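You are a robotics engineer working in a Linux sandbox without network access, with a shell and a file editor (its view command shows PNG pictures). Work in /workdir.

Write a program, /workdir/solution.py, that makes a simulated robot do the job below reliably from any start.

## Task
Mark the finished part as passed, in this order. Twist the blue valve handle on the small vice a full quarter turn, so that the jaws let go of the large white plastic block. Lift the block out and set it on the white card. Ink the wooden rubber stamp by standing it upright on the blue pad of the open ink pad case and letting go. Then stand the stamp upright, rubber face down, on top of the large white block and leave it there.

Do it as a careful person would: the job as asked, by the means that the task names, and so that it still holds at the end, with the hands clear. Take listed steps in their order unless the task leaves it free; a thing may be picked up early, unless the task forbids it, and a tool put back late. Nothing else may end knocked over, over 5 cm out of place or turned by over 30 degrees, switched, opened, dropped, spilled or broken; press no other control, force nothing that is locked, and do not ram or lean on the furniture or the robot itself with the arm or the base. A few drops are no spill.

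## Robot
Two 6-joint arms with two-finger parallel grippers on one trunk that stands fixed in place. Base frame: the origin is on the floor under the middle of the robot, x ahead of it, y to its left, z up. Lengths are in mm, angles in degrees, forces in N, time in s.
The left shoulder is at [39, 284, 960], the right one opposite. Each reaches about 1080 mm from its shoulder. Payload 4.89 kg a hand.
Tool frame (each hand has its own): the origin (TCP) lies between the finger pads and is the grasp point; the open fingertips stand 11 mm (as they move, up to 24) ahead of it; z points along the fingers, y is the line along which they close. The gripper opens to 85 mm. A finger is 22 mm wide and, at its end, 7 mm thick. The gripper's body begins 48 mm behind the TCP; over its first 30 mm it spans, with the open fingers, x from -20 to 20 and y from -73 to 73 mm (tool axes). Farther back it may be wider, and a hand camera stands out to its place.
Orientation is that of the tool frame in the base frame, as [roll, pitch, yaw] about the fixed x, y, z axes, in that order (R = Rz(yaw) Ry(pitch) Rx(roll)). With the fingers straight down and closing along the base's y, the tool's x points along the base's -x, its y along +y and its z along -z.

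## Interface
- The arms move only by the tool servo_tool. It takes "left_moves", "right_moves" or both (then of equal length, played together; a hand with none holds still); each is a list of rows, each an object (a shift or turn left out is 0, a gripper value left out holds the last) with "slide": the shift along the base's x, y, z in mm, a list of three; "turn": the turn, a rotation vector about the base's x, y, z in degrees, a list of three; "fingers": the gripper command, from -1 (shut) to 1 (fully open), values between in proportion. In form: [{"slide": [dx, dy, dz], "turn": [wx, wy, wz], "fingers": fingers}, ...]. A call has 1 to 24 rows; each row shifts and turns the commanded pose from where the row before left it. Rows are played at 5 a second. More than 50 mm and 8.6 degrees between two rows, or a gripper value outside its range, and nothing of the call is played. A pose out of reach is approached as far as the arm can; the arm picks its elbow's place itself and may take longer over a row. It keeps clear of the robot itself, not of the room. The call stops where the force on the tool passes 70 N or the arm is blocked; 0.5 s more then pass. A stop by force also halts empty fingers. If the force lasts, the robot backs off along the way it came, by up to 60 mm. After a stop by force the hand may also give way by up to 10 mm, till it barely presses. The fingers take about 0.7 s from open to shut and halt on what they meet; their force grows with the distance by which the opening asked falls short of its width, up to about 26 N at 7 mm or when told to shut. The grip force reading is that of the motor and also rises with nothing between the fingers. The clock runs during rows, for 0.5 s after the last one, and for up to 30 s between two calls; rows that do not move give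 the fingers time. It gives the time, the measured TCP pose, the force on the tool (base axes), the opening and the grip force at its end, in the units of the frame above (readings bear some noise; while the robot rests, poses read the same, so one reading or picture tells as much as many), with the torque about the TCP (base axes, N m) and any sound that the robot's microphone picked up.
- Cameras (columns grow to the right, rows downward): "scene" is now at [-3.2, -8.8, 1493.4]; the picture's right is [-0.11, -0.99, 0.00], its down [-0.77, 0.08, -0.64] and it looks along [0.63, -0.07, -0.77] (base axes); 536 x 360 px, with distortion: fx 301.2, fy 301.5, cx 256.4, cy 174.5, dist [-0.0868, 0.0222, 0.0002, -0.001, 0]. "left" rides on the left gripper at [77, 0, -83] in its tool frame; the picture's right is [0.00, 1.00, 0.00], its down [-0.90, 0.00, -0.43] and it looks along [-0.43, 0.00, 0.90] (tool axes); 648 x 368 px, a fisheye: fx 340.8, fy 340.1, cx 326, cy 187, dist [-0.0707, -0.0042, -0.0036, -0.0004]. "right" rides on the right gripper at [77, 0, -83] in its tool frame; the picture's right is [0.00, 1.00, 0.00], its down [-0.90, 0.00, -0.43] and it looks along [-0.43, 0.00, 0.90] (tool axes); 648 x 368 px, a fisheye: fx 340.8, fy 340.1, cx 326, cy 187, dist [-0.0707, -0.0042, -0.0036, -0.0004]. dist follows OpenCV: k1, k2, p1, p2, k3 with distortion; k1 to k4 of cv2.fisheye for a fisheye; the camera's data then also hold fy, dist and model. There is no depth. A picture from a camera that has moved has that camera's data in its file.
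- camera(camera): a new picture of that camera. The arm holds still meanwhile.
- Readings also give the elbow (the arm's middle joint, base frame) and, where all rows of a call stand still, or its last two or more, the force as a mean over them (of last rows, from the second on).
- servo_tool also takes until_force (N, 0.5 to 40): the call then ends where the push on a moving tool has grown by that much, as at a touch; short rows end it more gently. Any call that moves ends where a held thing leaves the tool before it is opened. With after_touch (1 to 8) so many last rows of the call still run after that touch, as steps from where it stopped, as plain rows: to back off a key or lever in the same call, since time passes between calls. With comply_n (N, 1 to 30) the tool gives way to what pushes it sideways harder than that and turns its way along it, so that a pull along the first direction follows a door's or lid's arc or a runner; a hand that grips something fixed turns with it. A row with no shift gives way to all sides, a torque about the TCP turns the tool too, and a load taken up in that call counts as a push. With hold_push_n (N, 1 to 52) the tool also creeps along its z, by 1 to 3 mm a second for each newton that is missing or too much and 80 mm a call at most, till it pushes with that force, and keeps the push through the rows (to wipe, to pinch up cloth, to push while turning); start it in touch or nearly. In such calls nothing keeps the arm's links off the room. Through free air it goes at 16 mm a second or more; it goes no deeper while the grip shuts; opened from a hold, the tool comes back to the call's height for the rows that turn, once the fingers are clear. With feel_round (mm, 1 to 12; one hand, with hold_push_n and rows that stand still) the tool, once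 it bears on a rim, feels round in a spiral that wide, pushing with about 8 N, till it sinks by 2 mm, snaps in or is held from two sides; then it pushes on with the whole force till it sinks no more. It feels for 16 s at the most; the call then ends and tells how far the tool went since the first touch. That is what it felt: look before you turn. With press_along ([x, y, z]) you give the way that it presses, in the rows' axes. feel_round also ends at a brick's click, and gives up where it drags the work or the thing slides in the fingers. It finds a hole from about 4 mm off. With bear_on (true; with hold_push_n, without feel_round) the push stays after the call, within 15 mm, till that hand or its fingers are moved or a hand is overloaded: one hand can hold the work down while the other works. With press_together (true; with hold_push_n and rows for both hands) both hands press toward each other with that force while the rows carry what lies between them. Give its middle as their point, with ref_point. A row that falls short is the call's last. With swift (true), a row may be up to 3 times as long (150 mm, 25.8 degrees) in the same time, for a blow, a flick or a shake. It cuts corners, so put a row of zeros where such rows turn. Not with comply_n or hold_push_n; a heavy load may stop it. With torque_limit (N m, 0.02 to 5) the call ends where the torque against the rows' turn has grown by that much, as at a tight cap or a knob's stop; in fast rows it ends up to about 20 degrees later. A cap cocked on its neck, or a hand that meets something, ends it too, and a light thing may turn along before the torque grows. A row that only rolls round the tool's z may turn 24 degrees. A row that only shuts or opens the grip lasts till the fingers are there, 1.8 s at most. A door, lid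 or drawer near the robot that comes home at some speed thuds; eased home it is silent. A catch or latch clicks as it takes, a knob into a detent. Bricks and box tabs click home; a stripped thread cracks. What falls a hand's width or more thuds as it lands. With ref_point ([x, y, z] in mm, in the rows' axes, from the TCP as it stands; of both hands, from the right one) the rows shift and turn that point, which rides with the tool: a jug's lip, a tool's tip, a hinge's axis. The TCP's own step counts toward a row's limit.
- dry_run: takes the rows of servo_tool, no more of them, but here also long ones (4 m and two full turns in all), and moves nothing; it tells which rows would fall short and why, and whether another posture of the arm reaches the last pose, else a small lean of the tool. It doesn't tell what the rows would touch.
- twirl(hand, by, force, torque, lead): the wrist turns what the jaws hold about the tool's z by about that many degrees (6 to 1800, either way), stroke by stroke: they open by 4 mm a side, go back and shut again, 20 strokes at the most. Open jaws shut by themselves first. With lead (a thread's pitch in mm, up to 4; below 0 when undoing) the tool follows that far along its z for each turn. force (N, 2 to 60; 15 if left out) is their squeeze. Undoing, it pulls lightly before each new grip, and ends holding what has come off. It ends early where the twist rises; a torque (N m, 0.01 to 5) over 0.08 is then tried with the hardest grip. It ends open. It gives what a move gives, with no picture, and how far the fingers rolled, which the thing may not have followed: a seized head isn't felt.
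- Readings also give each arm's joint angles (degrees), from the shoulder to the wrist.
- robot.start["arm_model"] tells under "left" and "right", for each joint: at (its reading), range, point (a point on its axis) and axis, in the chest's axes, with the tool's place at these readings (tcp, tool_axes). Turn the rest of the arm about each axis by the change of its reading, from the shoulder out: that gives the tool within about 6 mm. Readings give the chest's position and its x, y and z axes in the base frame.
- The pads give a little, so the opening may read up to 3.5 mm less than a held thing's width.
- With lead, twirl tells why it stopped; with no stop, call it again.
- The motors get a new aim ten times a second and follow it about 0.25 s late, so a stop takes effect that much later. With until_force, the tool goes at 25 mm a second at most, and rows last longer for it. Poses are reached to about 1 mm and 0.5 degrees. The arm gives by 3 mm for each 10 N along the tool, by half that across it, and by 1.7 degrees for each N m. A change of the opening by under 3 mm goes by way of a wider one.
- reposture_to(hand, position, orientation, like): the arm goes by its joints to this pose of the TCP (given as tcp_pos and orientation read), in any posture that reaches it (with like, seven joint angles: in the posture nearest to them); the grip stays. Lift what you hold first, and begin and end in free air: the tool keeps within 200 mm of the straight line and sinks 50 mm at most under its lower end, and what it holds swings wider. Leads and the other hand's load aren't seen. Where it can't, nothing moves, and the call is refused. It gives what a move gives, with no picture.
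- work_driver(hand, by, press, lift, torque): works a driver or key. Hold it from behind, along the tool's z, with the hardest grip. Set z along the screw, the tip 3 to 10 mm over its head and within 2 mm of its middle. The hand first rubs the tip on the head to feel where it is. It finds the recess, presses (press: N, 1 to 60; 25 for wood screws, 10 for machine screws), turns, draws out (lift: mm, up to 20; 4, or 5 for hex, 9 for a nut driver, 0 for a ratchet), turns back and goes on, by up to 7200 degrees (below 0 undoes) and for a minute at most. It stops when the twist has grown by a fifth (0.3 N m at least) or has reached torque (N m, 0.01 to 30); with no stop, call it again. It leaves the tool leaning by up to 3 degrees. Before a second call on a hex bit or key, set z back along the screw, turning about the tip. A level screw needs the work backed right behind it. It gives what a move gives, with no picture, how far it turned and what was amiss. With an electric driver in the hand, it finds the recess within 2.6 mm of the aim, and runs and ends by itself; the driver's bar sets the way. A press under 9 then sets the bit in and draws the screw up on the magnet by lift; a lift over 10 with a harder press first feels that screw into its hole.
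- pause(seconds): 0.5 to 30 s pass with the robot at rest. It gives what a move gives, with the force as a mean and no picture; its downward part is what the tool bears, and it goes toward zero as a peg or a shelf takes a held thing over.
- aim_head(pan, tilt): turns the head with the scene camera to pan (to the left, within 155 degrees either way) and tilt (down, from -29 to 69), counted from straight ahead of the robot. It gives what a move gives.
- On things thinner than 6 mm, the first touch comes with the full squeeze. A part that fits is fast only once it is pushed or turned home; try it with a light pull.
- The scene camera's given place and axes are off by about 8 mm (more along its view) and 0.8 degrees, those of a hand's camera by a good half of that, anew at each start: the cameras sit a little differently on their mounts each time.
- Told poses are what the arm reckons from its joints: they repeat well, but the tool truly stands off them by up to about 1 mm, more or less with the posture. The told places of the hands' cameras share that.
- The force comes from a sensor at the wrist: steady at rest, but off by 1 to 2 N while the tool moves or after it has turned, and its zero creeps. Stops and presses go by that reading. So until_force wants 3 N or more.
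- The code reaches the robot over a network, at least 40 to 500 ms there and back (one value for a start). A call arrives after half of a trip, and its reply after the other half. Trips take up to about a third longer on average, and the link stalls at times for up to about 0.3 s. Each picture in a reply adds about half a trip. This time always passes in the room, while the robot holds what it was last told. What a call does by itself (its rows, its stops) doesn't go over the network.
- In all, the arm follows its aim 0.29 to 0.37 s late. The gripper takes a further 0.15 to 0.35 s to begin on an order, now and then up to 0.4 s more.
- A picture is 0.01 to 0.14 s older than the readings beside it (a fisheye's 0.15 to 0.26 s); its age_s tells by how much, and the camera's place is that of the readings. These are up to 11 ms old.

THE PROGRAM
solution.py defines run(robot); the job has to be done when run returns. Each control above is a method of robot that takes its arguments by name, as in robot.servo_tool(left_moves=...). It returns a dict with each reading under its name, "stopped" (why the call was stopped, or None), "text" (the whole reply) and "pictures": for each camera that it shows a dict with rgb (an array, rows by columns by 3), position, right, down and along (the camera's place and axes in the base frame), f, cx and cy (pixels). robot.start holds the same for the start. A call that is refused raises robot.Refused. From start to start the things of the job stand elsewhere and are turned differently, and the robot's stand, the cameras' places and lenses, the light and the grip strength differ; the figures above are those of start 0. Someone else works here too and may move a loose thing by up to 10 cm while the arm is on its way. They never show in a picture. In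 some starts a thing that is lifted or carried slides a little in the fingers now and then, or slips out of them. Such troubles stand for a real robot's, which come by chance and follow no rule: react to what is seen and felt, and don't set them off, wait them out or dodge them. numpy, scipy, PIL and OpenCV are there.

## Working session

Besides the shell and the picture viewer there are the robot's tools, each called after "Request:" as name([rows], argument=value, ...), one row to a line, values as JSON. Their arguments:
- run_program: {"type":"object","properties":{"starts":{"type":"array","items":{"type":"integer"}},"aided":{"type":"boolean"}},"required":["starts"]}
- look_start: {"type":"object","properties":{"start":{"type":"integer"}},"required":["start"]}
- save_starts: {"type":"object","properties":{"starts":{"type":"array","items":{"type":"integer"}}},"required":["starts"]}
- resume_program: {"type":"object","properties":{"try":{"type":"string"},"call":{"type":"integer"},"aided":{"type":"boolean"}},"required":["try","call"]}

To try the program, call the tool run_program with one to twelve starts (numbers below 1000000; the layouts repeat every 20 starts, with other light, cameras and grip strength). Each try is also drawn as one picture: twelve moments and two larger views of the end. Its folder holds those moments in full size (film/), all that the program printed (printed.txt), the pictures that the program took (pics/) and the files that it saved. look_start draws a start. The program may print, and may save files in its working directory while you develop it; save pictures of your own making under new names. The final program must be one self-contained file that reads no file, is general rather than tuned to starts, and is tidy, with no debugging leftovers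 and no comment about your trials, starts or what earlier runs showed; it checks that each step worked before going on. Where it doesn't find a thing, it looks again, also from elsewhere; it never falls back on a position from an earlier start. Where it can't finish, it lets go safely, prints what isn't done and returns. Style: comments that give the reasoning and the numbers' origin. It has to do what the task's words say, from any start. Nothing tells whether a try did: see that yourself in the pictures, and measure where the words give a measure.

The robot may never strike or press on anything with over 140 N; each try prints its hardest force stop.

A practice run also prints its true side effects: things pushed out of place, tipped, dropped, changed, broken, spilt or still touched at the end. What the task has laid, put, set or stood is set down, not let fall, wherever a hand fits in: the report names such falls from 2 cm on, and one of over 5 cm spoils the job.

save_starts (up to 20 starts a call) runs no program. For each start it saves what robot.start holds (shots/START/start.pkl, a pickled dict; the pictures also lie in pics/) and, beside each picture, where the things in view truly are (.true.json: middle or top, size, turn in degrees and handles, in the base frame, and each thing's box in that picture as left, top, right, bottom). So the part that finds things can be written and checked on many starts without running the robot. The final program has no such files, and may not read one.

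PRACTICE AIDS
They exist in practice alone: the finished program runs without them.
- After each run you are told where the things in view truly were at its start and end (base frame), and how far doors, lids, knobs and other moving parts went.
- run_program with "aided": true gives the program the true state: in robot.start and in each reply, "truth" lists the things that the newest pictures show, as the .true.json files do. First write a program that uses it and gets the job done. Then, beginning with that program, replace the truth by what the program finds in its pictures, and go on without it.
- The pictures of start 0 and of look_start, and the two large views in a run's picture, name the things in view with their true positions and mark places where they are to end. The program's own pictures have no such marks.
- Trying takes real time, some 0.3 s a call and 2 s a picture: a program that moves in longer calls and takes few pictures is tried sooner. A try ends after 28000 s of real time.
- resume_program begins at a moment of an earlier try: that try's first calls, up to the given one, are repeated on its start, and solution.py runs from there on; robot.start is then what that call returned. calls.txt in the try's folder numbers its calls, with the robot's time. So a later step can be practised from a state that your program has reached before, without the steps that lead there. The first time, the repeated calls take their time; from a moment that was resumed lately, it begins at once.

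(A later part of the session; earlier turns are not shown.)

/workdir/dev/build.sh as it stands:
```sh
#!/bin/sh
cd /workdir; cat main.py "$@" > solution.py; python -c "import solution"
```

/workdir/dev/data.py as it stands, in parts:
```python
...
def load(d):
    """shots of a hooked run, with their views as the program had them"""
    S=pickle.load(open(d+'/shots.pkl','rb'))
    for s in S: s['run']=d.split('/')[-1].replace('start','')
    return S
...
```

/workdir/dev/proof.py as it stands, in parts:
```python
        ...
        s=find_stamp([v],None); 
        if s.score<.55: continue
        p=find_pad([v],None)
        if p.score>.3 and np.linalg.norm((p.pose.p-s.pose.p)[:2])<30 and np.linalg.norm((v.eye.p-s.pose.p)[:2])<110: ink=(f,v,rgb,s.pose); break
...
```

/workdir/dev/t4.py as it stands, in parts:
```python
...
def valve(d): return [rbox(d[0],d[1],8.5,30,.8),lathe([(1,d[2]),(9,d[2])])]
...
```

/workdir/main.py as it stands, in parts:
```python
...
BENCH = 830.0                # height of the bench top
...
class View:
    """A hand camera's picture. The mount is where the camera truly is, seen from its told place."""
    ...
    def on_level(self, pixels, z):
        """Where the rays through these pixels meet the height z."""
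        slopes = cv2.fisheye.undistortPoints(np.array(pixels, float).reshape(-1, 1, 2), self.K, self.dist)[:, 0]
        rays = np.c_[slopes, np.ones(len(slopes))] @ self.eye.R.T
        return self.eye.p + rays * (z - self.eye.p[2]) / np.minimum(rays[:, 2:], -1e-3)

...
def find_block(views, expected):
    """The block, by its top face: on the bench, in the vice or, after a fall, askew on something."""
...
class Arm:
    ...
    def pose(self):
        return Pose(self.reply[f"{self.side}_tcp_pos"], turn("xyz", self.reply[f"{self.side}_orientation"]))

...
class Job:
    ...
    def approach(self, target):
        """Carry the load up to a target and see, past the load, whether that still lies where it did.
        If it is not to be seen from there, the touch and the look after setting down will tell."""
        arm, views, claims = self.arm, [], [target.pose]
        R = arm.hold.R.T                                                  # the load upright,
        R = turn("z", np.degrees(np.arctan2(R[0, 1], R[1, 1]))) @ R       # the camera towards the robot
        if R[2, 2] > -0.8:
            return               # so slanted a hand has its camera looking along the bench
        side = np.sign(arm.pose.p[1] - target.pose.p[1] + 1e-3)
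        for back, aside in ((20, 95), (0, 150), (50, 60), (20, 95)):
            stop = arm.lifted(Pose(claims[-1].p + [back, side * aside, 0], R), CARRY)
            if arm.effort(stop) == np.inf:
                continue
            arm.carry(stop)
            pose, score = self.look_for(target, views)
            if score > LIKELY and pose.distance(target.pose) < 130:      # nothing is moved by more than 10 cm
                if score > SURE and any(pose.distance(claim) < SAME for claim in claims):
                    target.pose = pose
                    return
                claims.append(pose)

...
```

View /workdir/dev/m2.png

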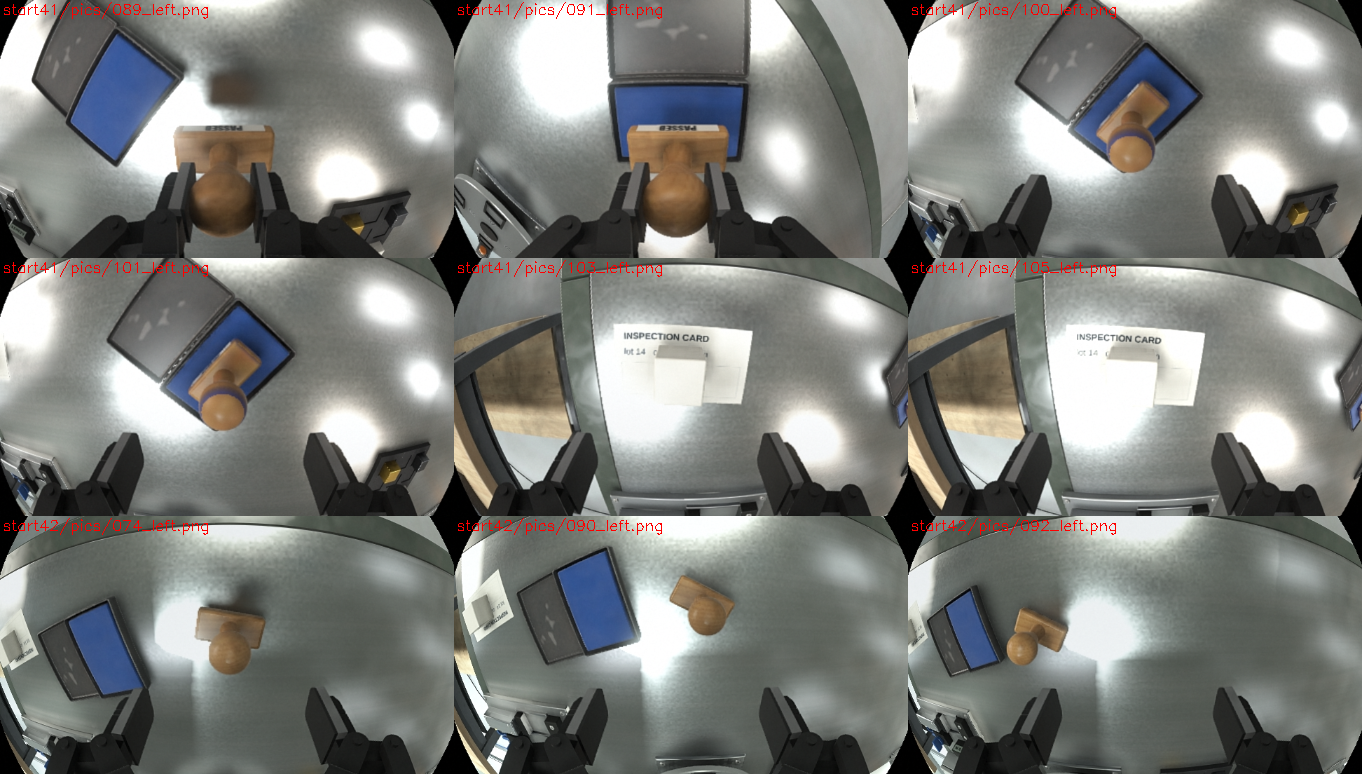

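Request:
run_program(starts=[1046,2047,3048,4049,5050,6051,7052,8053,9057,10058,11059,12062])

```text
start 1046: the program ran to its end; ended at 235 s after 105 calls; force stops 0; side effects: none; picture: runs/012_start1046/film.png
truly, at the start (base frame, mm): vice valve middle [900.0, -195.0, 881.0], turned to 90.0 degrees (shut 0.0, open 90.0); large plastic block middle [850.0, -110.0, 862.0], turned -90.0 degrees; inspection card middle [720.0, -51.0, 830.0], turned 26.0 degrees; rubber stamp middle [656.0, 342.0, 869.0], turned -58.0 degrees; ink pad top [588.0, 172.0, 844.0], turned -4.0 degrees; ink pad middle [591.0, 208.0, 838.0], turned -4.0 degrees
truly, at the end (base frame, mm): vice valve middle [900.0, -195.0, 881.0], turned to -0.0 degrees (shut 0.0, open 90.0); large plastic block middle [721.0, -52.0, 850.0], turned -64.0 degrees; inspection card middle [720.0, -51.0, 830.0], turned 26.0 degrees; rubber stamp middle [722.0, -53.0, 909.0], turned -160.0 degrees; ink pad top [588.0, 172.0, 844.0], turned -4.0 degrees
truly, parts that move: vice valve turns from 0 (shut) to 90 (open) degrees: 90 at the start, -0 to 90 on the way, -0 at the end; vice jaw slides from 0 (shut) to 40 (open) mm: 16.4 at the start, -0 to 16.4 on the way, -0 at the end; reset key slides from 0 (shut) to 4 (open) mm: -0 at the start, -0 to -0 on the way, -0 at the end; main switch turns from 0 (shut) to 90 (open) degrees: 0 at the start, 0 to 0 on the way, 0 at the end; emergency stop slides from 0 (shut) to 8 (open) mm: 0 at the start, 0 to 0 on the way, 0 at the end; indexing table turns from 0 (shut) to 36000 (open) degrees: 0 at the start, 0 to 0 on the way, 0 at the end; index key slides from 0 (shut) to 4 (open) mm: -0 at the start, -0 to -0 on the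 way, -0 at the end; scan key slides from 0 (shut) to 4 (open) mm: -0 at the start, -0 to -0 on the way, -0 at the end
Done.

start 2047: the program ran to its end; ended at 313 s after 142 calls; force stops 0; side effects: none; picture: runs/012_start2047/film.png
truly, at the start (base frame, mm): vice valve middle [800.0, -195.0, 881.0], turned to 90.0 degrees (shut 0.0, open 90.0); large plastic block middle [750.0, -110.0, 862.0], turned -90.0 degrees; inspection card middle [541.0, -39.0, 830.0], turned 176.0 degrees; rubber stamp middle [562.0, 248.0, 869.0], turned -65.0 degrees; ink pad top [603.0, 83.0, 844.0], turned -59.0 degrees; ink pad middle [634.0, 102.0, 838.0], turned -59.0 degrees; vice jaw middle [750.0, -138.0, 852.0], slid to 16.4 (shut 0.0, open 40.0); brass cube middle [671.0, 318.0, 850.0], turned -90.0 degrees; steel cube middle [671.0, 402.0, 850.0], turned -90.0 degrees; black sample tray middle [713.0, 360.0, 835.0], turned -90.0 degrees; scan key middle [945.0, -230.0, 914.0], slid to -0.0 (shut 0.0, open 4.0); index key middle [945.0, -165.0, 914.0], slid to -0.0 (shut 0.0, open 4.0)
truly, at the end (base frame, mm): vice valve middle [800.0, -195.0, 881.0], turned to 0.0 degrees (shut 0.0, open 90.0); large plastic block middle [542.0, -40.0, 850.0], turned -95.0 degrees; inspection card middle [541.0, -39.0, 830.0], turned 176.0 degrees; rubber stamp middle [542.0, -41.0, 909.0], turned -95.0 degrees; ink pad top [603.0, 83.0, 844.0], turned -59.0 degrees; steel cube middle [671.0, 402.0, 850.0], turned -90.0 degrees; brass cube middle [671.0, 318.0, 850.0], turned -90.0 degrees
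truly, parts that move: vice valve turns from 0 (shut) to 90 (open) degrees: 90 at the start, -0 to 90 on the way, 0 at the end; vice jaw slides from 0 (shut) to 40 (open) mm: 16.4 at the start, -0 to 16.4 on the way, -0 at the end; scan key slides from 0 (shut) to 4 (open) mm: -0 at the start, -0 to -0 on the way, -0 at the end; index key slides from 0 (shut) to 4 (open) mm: -0 at the start, -0 to -0 on the way, -0 at the end; reset key slides from 0 (shut) to 4 (open) mm: -0 at the start, -0 to -0 on the way, -0 at the end; main switch turns from 0 (shut) to 90 (open) degrees: 0 at the start, 0 to 0 on the way, 0 at the end; emergency stop slides from 0 (shut) to 8 (open) mm: 0 at the start, 0 to 0 on the way, 0 at the end; indexing table turns from 0 (shut) to 36000 (open) degrees: 0 at the start, 0 to 0 on the way, 0 at the end
Trouble: the block slipped.
Trouble: the stamp slipped.
Done.

start 3048: the program ran to its end; ended at 221 s after 108 calls; force stops 0; side effects: none; picture: runs/012_start3048/film.png
truly, at the start (base frame, mm): vice valve middle [900.0, -145.0, 881.0], turned to 90.0 degrees (shut 0.0, open 90.0); large plastic block middle [850.0, -60.0, 862.0], turned -90.0 degrees; inspection card middle [712.0, -100.0, 830.0], turned 82.0 degrees; rubber stamp middle [590.0, 280.0, 869.0], turned -174.0 degrees; ink pad top [735.0, 61.0, 844.0], turned -26.0 degrees; ink pad middle [751.0, 94.0, 838.0], turned -26.0 degrees
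truly, at the end (base frame, mm): vice valve middle [900.0, -145.0, 881.0], turned to -0.0 degrees (shut 0.0, open 90.0); large plastic block middle [713.0, -101.0, 850.0], turned -98.0 degrees; inspection card middle [712.0, -100.0, 830.0], turned 82.0 degrees; rubber stamp middle [714.0, -102.0, 909.0], turned -98.0 degrees; ink pad top [735.0, 61.0, 844.0], turned -26.0 degrees
truly, parts that move: vice valve turns from 0 (shut) to 90 (open) degrees: 90 at the start, -0 to 90 on the way, -0 at the end; vice jaw slides from 0 (shut) to 40 (open) mm: 16.4 at the start, -0 to 16.4 on the way, -0 at the end; index key slides from 0 (shut) to 4 (open) mm: -0 at the start, -0 to -0 on the way, -0 at the end; reset key slides from 0 (shut) to 4 (open) mm: -0 at the start, -0 to -0 on the way, -0 at the end; emergency stop slides from 0 (shut) to 8 (open) mm: 0 at the start, 0 to 0 on the way, 0 at the end; main switch turns from 0 (shut) to 90 (open) degrees: 0 at the start, 0 to 0 on the way, 0 at the end; scan key slides from 0 (shut) to 4 (open) mm: -0 at the start, -0 to -0 on the way, -0 at the end; indexing table turns from 0 (shut) to 36000 (open) degrees: 0 at the start, 0 to 0 on the way, 0 at the end
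Done.

start 4049: the program ran to its end; ended at 221 s after 110 calls; force stops 0; side effects: none; picture: runs/012_start4049/film.png
truly, at the start (base frame, mm): vice valve middle [850.0, -195.0, 881.0], turned to 90.0 degrees (shut 0.0, open 90.0); large plastic block middle [800.0, -110.0, 862.0], turned -90.0 degrees; inspection card middle [626.0, -140.0, 830.0], turned -122.0 degrees; rubber stamp middle [567.0, 487.0, 869.0], turned -111.0 degrees; ink pad top [696.0, 310.0, 844.0], turned 36.0 degrees; ink pad middle [675.0, 339.0, 838.0], turned 36.0 degrees
truly, at the end (base frame, mm): vice valve middle [850.0, -195.0, 881.0], turned to -0.0 degrees (shut 0.0, open 90.0); large plastic block middle [626.0, -141.0, 850.0], turned -32.0 degrees; inspection card middle [626.0, -140.0, 830.0], turned -122.0 degrees; rubber stamp middle [626.0, -141.0, 909.0], turned -122.0 degrees; ink pad top [696.0, 310.0, 844.0], turned 36.0 degrees
truly, parts that move: vice valve turns from 0 (shut) to 90 (open) degrees: 90 at the start, -0 to 90 on the way, -0 at the end; vice jaw slides from 0 (shut) to 40 (open) mm: 16.4 at the start, -0 to 16.4 on the way, -0 at the end; main switch turns from 0 (shut) to 90 (open) degrees: 0 at the start, 0 to 0 on the way, 0 at the end; emergency stop slides from 0 (shut) to 8 (open) mm: 0 at the start, 0 to 0 on the way, 0 at the end; indexing table turns from 0 (shut) to 36000 (open) degrees: 0 at the start, 0 to 0 on the way, 0 at the end; reset key slides from 0 (shut) to 4 (open) mm: -0 at the start, -0 to -0 on the way, -0 at the end; index key slides from 0 (shut) to 4 (open) mm: -0 at the start, -0 to -0 on the way, -0 at the end; scan key slides from 0 (shut) to 4 (open) mm: -0 at the start, -0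 to -0 on the way, -0 at the end
Done.

start 5050: the program ran to its end; ended at 206 s after 108 calls; force stops 0; side effects: none; picture: runs/012_start5050/film.png
truly, at the start (base frame, mm): vice valve middle [850.0, -195.0, 881.0], turned to 90.0 degrees (shut 0.0, open 90.0); large plastic block middle [800.0, -110.0, 862.0], turned -90.0 degrees; inspection card middle [543.0, 130.0, 830.0], turned 68.0 degrees; rubber stamp middle [531.0, 430.0, 869.0], turned 70.0 degrees; ink pad top [630.0, 262.0, 844.0], turned 8.0 degrees; ink pad middle [625.0, 298.0, 838.0], turned 8.0 degrees
truly, at the end (base frame, mm): vice valve middle [850.0, -195.0, 881.0], turned to 0.0 degrees (shut 0.0, open 90.0); large plastic block middle [543.0, 130.0, 850.0], turned -23.0 degrees; inspection card middle [543.0, 130.0, 830.0], turned 68.0 degrees; rubber stamp middle [545.0, 130.0, 909.0], turned 67.0 degrees; ink pad top [630.0, 262.0, 844.0], turned 8.0 degrees; ink pad middle [625.0, 298.0, 838.0], turned 8.0 degrees
truly, parts that move: vice valve turns from 0 (shut) to 90 (open) degrees: 90 at the start, -0 to 90 on the way, 0 at the end; vice jaw slides from 0 (shut) to 40 (open) mm: 16.4 at the start, -0 to 16.4 on the way, -0 at the end; main switch turns from 0 (shut) to 90 (open) degrees: 0 at the start, 0 to 0 on the way, 0 at the end; emergency stop slides from 0 (shut) to 8 (open) mm: 0 at the start, 0 to 0 on the way, 0 at the end; indexing table turns from 0 (shut) to 36000 (open) degrees: 0 at the start, 0 to 0 on the way, 0 at the end; reset key slides from 0 (shut) to 4 (open) mm: -0 at the start, -0 to -0 on the way, -0 at the end; index key slides from 0 (shut) to 4 (open) mm: -0 at the start, -0 to -0 on the way, -0 at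 the end; scan key slides from 0 (shut) to 4 (open) mm: -0 at the start, -0 to -0 on the way, -0 at the end
Done.

start 6051: the program ran to its end; ended at 184 s after 100 calls; force stops 0; side effects: none; picture: runs/012_start6051/film.png
truly, at the start (base frame, mm): vice valve middle [800.0, -145.0, 881.0], turned to 90.0 degrees (shut 0.0, open 90.0); large plastic block middle [750.0, -60.0, 862.0], turned -90.0 degrees; inspection card middle [484.0, 21.0, 830.0], turned 82.0 degrees; rubber stamp middle [488.0, 187.0, 869.0], turned 105.0 degrees; ink pad top [628.0, 146.0, 844.0], turned -176.0 degrees; ink pad middle [631.0, 110.0, 838.0], turned -176.0 degrees; brass cube middle [773.0, 368.0, 850.0], turned -90.0 degrees; vice jaw middle [750.0, -88.0, 852.0], slid to 16.4 (shut 0.0, open 40.0)
truly, at the end (base frame, mm): vice valve middle [800.0, -145.0, 881.0], turned to -0.0 degrees (shut 0.0, open 90.0); large plastic block middle [484.0, 21.0, 850.0], turned -98.0 degrees; inspection card middle [484.0, 21.0, 830.0], turned 82.0 degrees; rubber stamp middle [485.0, 21.0, 909.0], turned 82.0 degrees; ink pad top [628.0, 146.0, 844.0], turned -176.0 degrees
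truly, parts that move: vice valve turns from 0 (shut) to 90 (open) degrees: 90 at the start, -0 to 90 on the way, -0 at the end; vice jaw slides from 0 (shut) to 40 (open) mm: 16.4 at the start, -0 to 16.4 on the way, -0 at the end; index key slides from 0 (shut) to 4 (open) mm: -0 at the start, -0 to -0 on the way, -0 at the end; scan key slides from 0 (shut) to 4 (open) mm: -0 at the start, -0 to -0 on the way, -0 at the end; reset key slides from 0 (shut) to 4 (open) mm: -0 at the start, -0 to -0 on the way, -0 at the end; emergency stop slides from 0 (shut) to 8 (open) mm: 0 at the start, 0 to 0 on the way, 0 at the end; main switch turns from 0 (shut) to 90 (open) degrees: 0 at the start, 0 to 0 on the way, 0 at the end; indexing table turns from 0 (shut) to 36000 (open) degrees: 0 at the start, 0 to 0 on the way, 0 at the end
Done.

start 7052: the program ran to its end; ended at 234 s after 122 calls; force stops 0; side effects: none; picture: runs/012_start7052/film.png
truly, at the start (base frame, mm): vice valve middle [850.0, -195.0, 881.0], turned to 90.0 degrees (shut 0.0, open 90.0); large plastic block middle [800.0, -110.0, 862.0], turned -90.0 degrees; inspection card middle [564.0, -94.0, 830.0], turned -175.0 degrees; rubber stamp middle [507.0, 218.0, 869.0], turned 159.0 degrees; ink pad top [664.0, 70.0, 844.0], turned 97.0 degrees; ink pad middle [628.0, 65.0, 838.0], turned 97.0 degrees; brass cube middle [768.0, 273.0, 850.0], turned -90.0 degrees
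truly, at the end (base frame, mm): vice valve middle [850.0, -195.0, 881.0], turned to 0.0 degrees (shut 0.0, open 90.0); large plastic block middle [565.0, -93.0, 850.0], turned 5.0 degrees; inspection card middle [564.0, -94.0, 830.0], turned -175.0 degrees; rubber stamp middle [566.0, -94.0, 909.0], turned 100.0 degrees; ink pad top [664.0, 70.0, 844.0], turned 97.0 degrees
truly, parts that move: vice valve turns from 0 (shut) to 90 (open) degrees: 90 at the start, -0 to 90 on the way, 0 at the end; vice jaw slides from 0 (shut) to 40 (open) mm: 16.4 at the start, -0 to 16.4 on the way, -0 at the end; reset key slides from 0 (shut) to 4 (open) mm: -0 at the start, -0 to -0 on the way, -0 at the end; index key slides from 0 (shut) to 4 (open) mm: -0 at the start, -0 to -0 on the way, -0 at the end; main switch turns from 0 (shut) to 90 (open) degrees: 0 at the start, 0 to 0 on the way, 0 at the end; emergency stop slides from 0 (shut) to 8 (open) mm: 0 at the start, 0 to 0 on the way, 0 at the end; indexing table turns from 0 (shut) to 36000 (open) degrees: 0 at the start, 0 to 0 on the way, 0 at the end; scan key slides from 0 (shut) to 4 (open) mm: -0 at the start, -0 to -0 on the way, -0 at the end
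Trouble: the block slipped.
Done.

start 8053: the program ran to its end; ended at 198 s after 104 calls; force stops 0; side effects: none; picture: runs/012_start8053/film.png
truly, at the start (base frame, mm): vice valve middle [800.0, -195.0, 881.0], turned to 90.0 degrees (shut 0.0, open 90.0); large plastic block middle [750.0, -110.0, 862.0], turned -90.0 degrees; inspection card middle [619.0, -171.0, 830.0], turned -28.0 degrees; rubber stamp middle [575.0, 209.0, 869.0], turned 84.0 degrees; ink pad top [532.0, 26.0, 844.0], turned 66.0 degrees; ink pad middle [499.0, 41.0, 838.0], turned 66.0 degrees
truly, at the end (base frame, mm): vice valve middle [800.0, -195.0, 881.0], turned to 0.0 degrees (shut 0.0, open 90.0); large plastic block middle [619.0, -172.0, 850.0], turned -118.0 degrees; inspection card middle [619.0, -171.0, 830.0], turned -28.0 degrees; rubber stamp middle [620.0, -172.0, 909.0], turned 61.0 degrees; ink pad top [532.0, 26.0, 844.0], turned 66.0 degrees
truly, parts that move: vice valve turns from 0 (shut) to 90 (open) degrees: 90 at the start, -0 to 90 on the way, 0 at the end; vice jaw slides from 0 (shut) to 40 (open) mm: 16.4 at the start, -0 to 16.4 on the way, -0 at the end; reset key slides from 0 (shut) to 4 (open) mm: -0 at the start, -0 to -0 on the way, -0 at the end; index key slides from 0 (shut) to 4 (open) mm: -0 at the start, -0 to -0 on the way, -0 at the end; scan key slides from 0 (shut) to 4 (open) mm: -0 at the start, -0 to -0 on the way, -0 at the end; emergency stop slides from 0 (shut) to 8 (open) mm: 0 at the start, 0 to 0 on the way, 0 at the end; main switch turns from 0 (shut) to 90 (open) degrees: 0 at the start, 0 to 0 on the way, 0 at the end; indexing table turns from 0 (shut) to 36000 (open) degrees: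 0 at the start, 0 to 0 on the way, 0 at the end
Done.

start 9057: the program ran to its end; ended at 211 s after 106 calls; force stops 0; side effects: none; picture: runs/012_start9057/film.png
truly, at the start (base frame, mm): vice valve middle [850.0, -145.0, 881.0], turned to 90.0 degrees (shut 0.0, open 90.0); large plastic block middle [800.0, -60.0, 862.0], turned -90.0 degrees; inspection card middle [637.0, -156.0, 830.0], turned -117.0 degrees; rubber stamp middle [690.0, 202.0, 869.0], turned 104.0 degrees; ink pad top [598.0, 52.0, 844.0], turned 132.0 degrees
truly, at the end (base frame, mm): vice valve middle [850.0, -145.0, 881.0], turned to -0.0 degrees (shut 0.0, open 90.0); large plastic block middle [637.0, -157.0, 850.0], turned -118.0 degrees; inspection card middle [637.0, -156.0, 830.0], turned -117.0 degrees; rubber stamp middle [638.0, -157.0, 909.0], turned 63.0 degrees; ink pad top [598.0, 52.0, 844.0], turned 132.0 degrees
truly, parts that move: vice valve turns from 0 (shut) to 90 (open) degrees: 90 at the start, -0 to 90 on the way, -0 at the end; vice jaw slides from 0 (shut) to 40 (open) mm: 16.4 at the start, -0 to 16.4 on the way, -0 at the end; index key slides from 0 (shut) to 4 (open) mm: -0 at the start, -0 to -0 on the way, -0 at the end; scan key slides from 0 (shut) to 4 (open) mm: -0 at the start, -0 to -0 on the way, -0 at the end; reset key slides from 0 (shut) to 4 (open) mm: -0 at the start, -0 to -0 on the way, -0 at the end; emergency stop slides from 0 (shut) to 8 (open) mm: 0 at the start, 0 to 0 on the way, 0 at the end; main switch turns from 0 (shut) to 90 (open) degrees: 0 at the start, 0 to 0 on the way, 0 at the end; indexing table turns from 0 (shut) to 36000 (open) degrees: 0 at the start, 0 to 0 on the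 way, 0 at the end
Done.

start 10058: the program ran to its end; ended at 239 s after 125 calls; force stops 0; side effects: none; picture: runs/012_start10058/film.png
truly, at the start (base frame, mm): vice valve middle [850.0, -195.0, 881.0], turned to 90.0 degrees (shut 0.0, open 90.0); large plastic block middle [800.0, -110.0, 862.0], turned -90.0 degrees; inspection card middle [565.0, -110.0, 830.0], turned -99.0 degrees; rubber stamp middle [667.0, 227.0, 869.0], turned 71.0 degrees; ink pad top [531.0, 228.0, 844.0], turned -159.0 degrees; ink pad middle [544.0, 194.0, 838.0], turned -159.0 degrees; vice jaw middle [800.0, -138.0, 852.0], slid to 16.4 (shut 0.0, open 40.0)
truly, at the end (base frame, mm): vice valve middle [850.0, -195.0, 881.0], turned to -0.0 degrees (shut 0.0, open 90.0); large plastic block middle [566.0, -109.0, 850.0], turned 176.0 degrees; inspection card middle [565.0, -110.0, 830.0], turned -99.0 degrees; rubber stamp middle [566.0, -109.0, 909.0], turned 76.0 degrees; ink pad top [531.0, 228.0, 844.0], turned -159.0 degrees
truly, parts that move: vice valve turns from 0 (shut) to 90 (open) degrees: 90 at the start, -0 to 90 on the way, -0 at the end; vice jaw slides from 0 (shut) to 40 (open) mm: 16.4 at the start, -0 to 16.4 on the way, -0 at the end; reset key slides from 0 (shut) to 4 (open) mm: -0 at the start, -0 to -0 on the way, -0 at the end; index key slides from 0 (shut) to 4 (open) mm: -0 at the start, -0 to -0 on the way, -0 at the end; scan key slides from 0 (shut) to 4 (open) mm: -0 at the start, -0 to -0 on the way, -0 at the end; main switch turns from 0 (shut) to 90 (open) degrees: 0 at the start, 0 to 0 on the way, 0 at the end; emergency stop slides from 0 (shut) to 8 (open) mm: 0 at the start, 0 to 0 on the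 way, 0 at the end; indexing table turns from 0 (shut) to 36000 (open) degrees: 0 at the start, 0 to 0 on the way, 0 at the end
Trouble: the block slipped.
Done.

start 11059: the program ran to its end; ended at 226 s after 108 calls; force stops 0; side effects: none; picture: runs/012_start11059/film.png
truly, at the start (base frame, mm): vice valve middle [900.0, -195.0, 881.0], turned to 90.0 degrees (shut 0.0, open 90.0); large plastic block middle [850.0, -110.0, 862.0], turned -90.0 degrees; inspection card middle [654.0, -194.0, 830.0], turned -112.0 degrees; rubber stamp middle [624.0, 234.0, 869.0], turned -30.0 degrees; ink pad top [582.0, 36.0, 844.0], turned -32.0 degrees; ink pad middle [601.0, 67.0, 838.0], turned -32.0 degrees
truly, at the end (base frame, mm): vice valve middle [900.0, -195.0, 881.0], turned to -0.0 degrees (shut 0.0, open 90.0); large plastic block middle [654.0, -195.0, 850.0], turned -112.0 degrees; inspection card middle [654.0, -194.0, 830.0], turned -112.0 degrees; rubber stamp middle [655.0, -195.0, 909.0], turned -107.0 degrees; ink pad top [582.0, 36.0, 844.0], turned -32.0 degrees
truly, parts that move: vice valve turns from 0 (shut) to 90 (open) degrees: 90 at the start, -0 to 90 on the way, -0 at the end; vice jaw slides from 0 (shut) to 40 (open) mm: 16.4 at the start, -0 to 16.4 on the way, -0 at the end; reset key slides from 0 (shut) to 4 (open) mm: -0 at the start, -0 to -0 on the way, -0 at the end; main switch turns from 0 (shut) to 90 (open) degrees: 0 at the start, 0 to 0 on the way, 0 at the end; emergency stop slides from 0 (shut) to 8 (open) mm: 0 at the start, 0 to 0 on the way, 0 at the end; indexing table turns from 0 (shut) to 36000 (open) degrees: 0 at the start, 0 to 0 on the way, 0 at the end; index key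 slides from 0 (shut) to 4 (open) mm: -0 at the start, -0 to -0 on the way, -0 at the end; scan key slides from 0 (shut) to 4 (open) mm: -0 at the start, -0 to -0 on the way, -0 at the end
Done.

start 12062: the program ran to its end; ended at 207 s after 101 calls; force stops 0; side effects: none; picture: runs/012_start12062/film.png
truly, at the start (base frame, mm): vice valve middle [800.0, -195.0, 881.0], turned to 90.0 degrees (shut 0.0, open 90.0); large plastic block middle [750.0, -110.0, 862.0], turned -90.0 degrees; inspection card middle [549.0, -180.0, 830.0], turned -74.0 degrees; rubber stamp middle [532.0, 166.0, 869.0], turned 80.0 degrees; ink pad top [559.0, 29.0, 844.0], turned -165.0 degrees; ink pad middle [568.0, -6.0, 838.0], turned -165.0 degrees; vice jaw middle [750.0, -138.0, 852.0], slid to 16.4 (shut 0.0, open 40.0)
truly, at the end (base frame, mm): vice valve middle [800.0, -195.0, 881.0], turned to -0.0 degrees (shut 0.0, open 90.0); large plastic block middle [549.0, -181.0, 850.0], turned -73.0 degrees; inspection card middle [549.0, -180.0, 830.0], turned -74.0 degrees; rubber stamp middle [549.0, -181.0, 909.0], turned 16.0 degrees; ink pad top [559.0, 29.0, 844.0], turned -165.0 degrees
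truly, parts that move: vice valve turns from 0 (shut) to 90 (open) degrees: 90 at the start, -0 to 90 on the way, -0 at the end; vice jaw slides from 0 (shut) to 40 (open) mm: 16.4 at the start, -0 to 16.4 on the way, -0 at the end; index key slides from 0 (shut) to 4 (open) mm: -0 at the start, -0 to -0 on the way, -0 at the end; scan key slides from 0 (shut) to 4 (open) mm: -0 at the start, -0 to -0 on the way, -0 at the end; reset key slides from 0 (shut) to 4 (open) mm: -0 at the start, -0 to -0 on the way, -0 at the end; emergency stop slides from 0 (shut) to 8 (open) mm: 0 at the start, 0 to 0 on the way, 0 at the end; main switch turns from 0 (shut) to 90 (open) degrees: 0 at the start, 0 to 0 on the way, 0 at the end; indexing table turns from 0 (shut) to 36000 (open) degrees: 0 at the start, 0 to 0 on the way, 0 at the end
Done.
```

```bash
cd /workdir && sed -i 's/p=find_pad(\[v\],None)/v.hide(STAMP_FOOT+STAMP,s.pose); p=find_pad([v],None)/; s/s.score<.55/s.score<.45/' dev/proof.py && python dev/proof.py 012; python - <<'E'
import glob,cv2,numpy as np
ims=[]
for d in ('2047','7052','10058'):
    d='runs/012_start'+d
    calls=[l.split() for l in open(d+'/calls.txt') if l[0].isdigit()]
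    fs=[f for f in sorted(glob.glob(d+'/pics/*.png')) if '/000' not in f]
    cams=[c for c in calls if c[-1]=='camera']; print(d,len(fs),len(cams),[c for c in calls if c[-1]=='pause'])
    for p in [c for c in calls if c[-1]=='pause']:
        k=next(i for i,c in enumerate(cams) if int(c[0])>int(p[0]))
        for f in fs[k-1:k+2]:
            im=cv2.resize(cv2.imread(f),(454,258)); cv2.putText(im,f[9:],(2,14),0,.5,(0,0,255),1); ims.append(im)
cv2.imwrite('dev/m3.png',np.vstack([np.hstack(ims[i:i+3]) for i in range(0,len(ims),3)]))
E
cmp solution.py runs/012_start1046/solution.py && cmp solution.py runs/011_start14/solution.py && echo "solution.py is the tested file"; grep -nE "open\(|truth|pickle|imwrite|trial|start [0-9]" solution.py
```

```text
runs/012_start2047 35 35 [['36', '84.4', 's', 'pause'], ['86', '195.3', 's', 'pause']]
runs/012_start7052 30 30 [['36', '70.4', 's', 'pause']]
runs/012_start10058 31 31 [['38', '77.6', 's', 'pause']]
solution.py is the tested file
```

View /workdir/dev/proof_012.png

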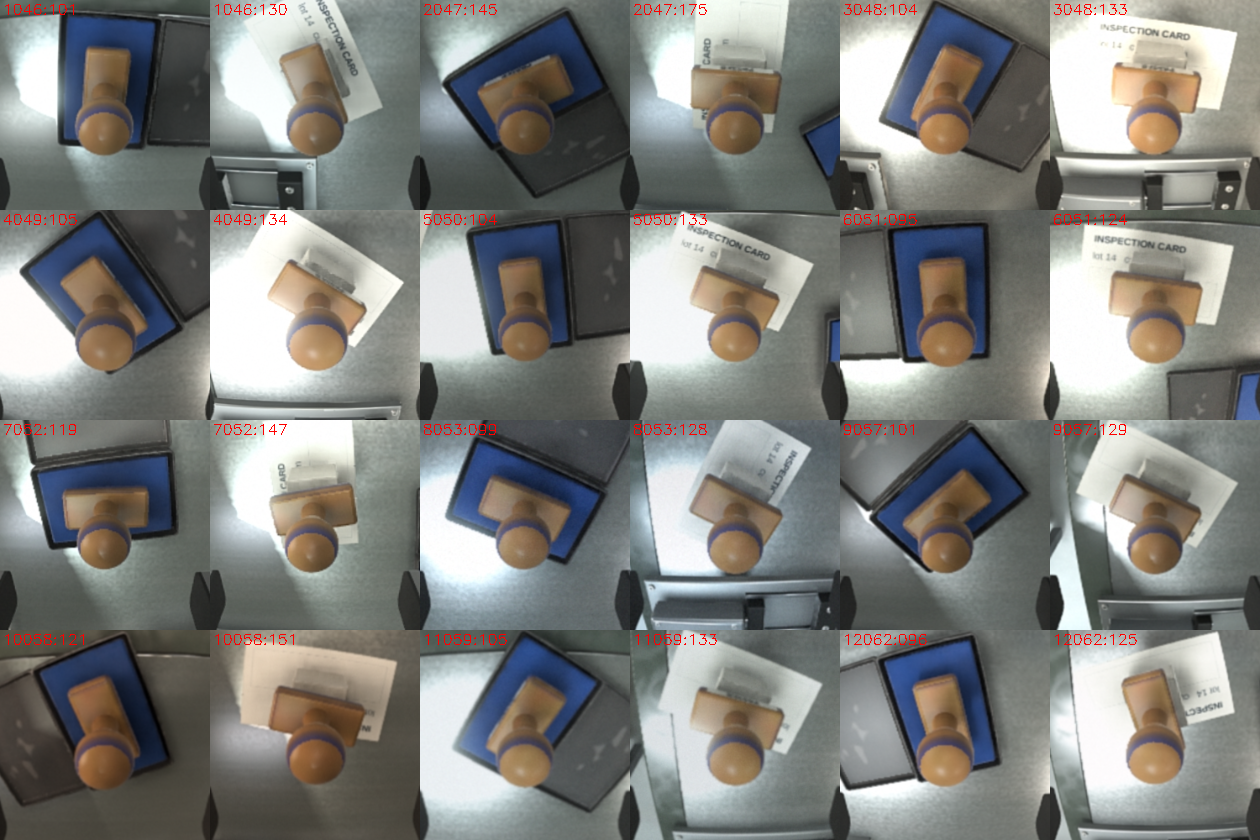

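View /workdir/dev/m3.png

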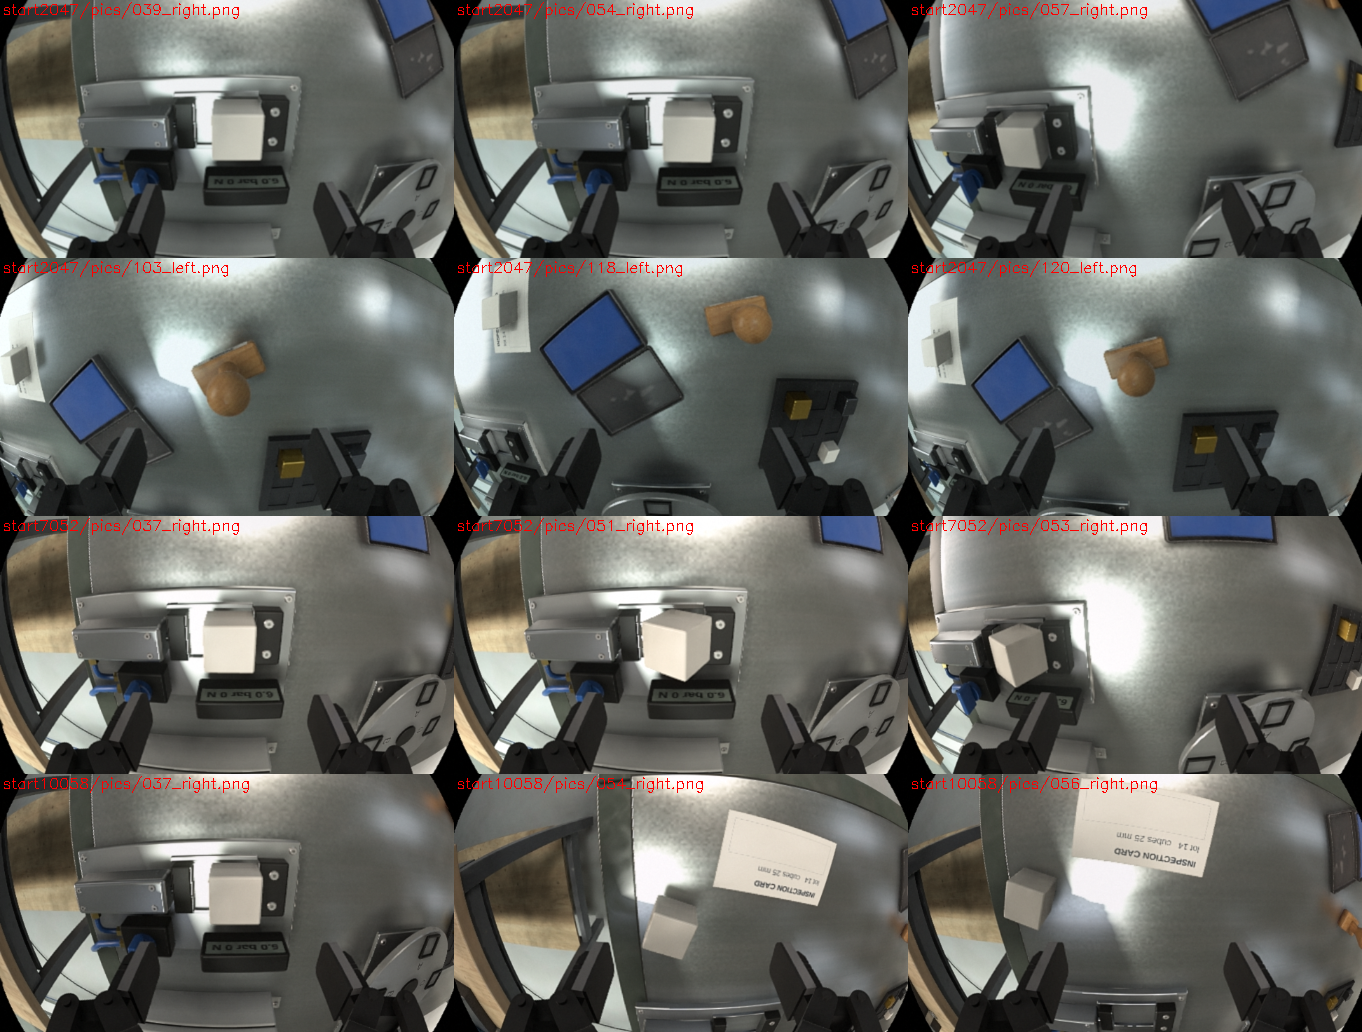

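```bash
cd /workdir && python - <<'E'
import json,cv2,numpy as np
from main import *
def view(f):
    j=json.load(open(f[:-4]+'.json')); j['rgb']=cv2.imread(f)[...,::-1]; j.setdefault('f',j.get('fx')); return View(j)
k=648/454
for f,pts,vy in (('runs/012_start10058/pics/054_right.png',[(608-454,870-774),(618-454,940-774),(578-454,870-774),(584-454,940-774)],-195),
                 ('runs/011_start41/pics/103_left.png',[(591-454,330-258),(594-454,400-258),(563-454,330-258),(564-454,400-258)],-245)):
    v=view(f); print(np.round(v.on_level(np.array(pts)*k,BENCH)[:,1]-vy), find_block([v],None).pose.p[1]-vy)
E
```

```text
[ -79.  -79. -113. -122.] -19.83250646852909
[ -66.  -73.  -98. -112.] 18.867783294468467
```

```bash
cd /workdir && cp main.py dev/main_012.py && python - <<'E'
s=open('main.py').read()
old="        side = np.sign(arm.pose.p[1] - target.pose.p[1] + 1e-3)\n"
new=("        # The load keeps to the side that it comes from, but not right of the valve: the bench ends 70 mm on.\n"
     "        side = -1 if target.pose.p[1] > max(arm.pose.p[1], self.valve.pose.p[1] + 150) else 1\n")
assert old in s
open('main.py','w').write(s.replace(old,new))
E
awk 'length>120' main.py; dev/build.sh; diff dev/main_012.py solution.py
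```

```text
1004c1004,1005
<         side = np.sign(arm.pose.p[1] - target.pose.p[1] + 1e-3)
---
>         # The load keeps to the side that it comes from, but not right of the valve: the bench ends 70 mm on.
>         side = -1 if target.pose.p[1] > max(arm.pose.p[1], self.valve.pose.p[1] + 150) else 1
```

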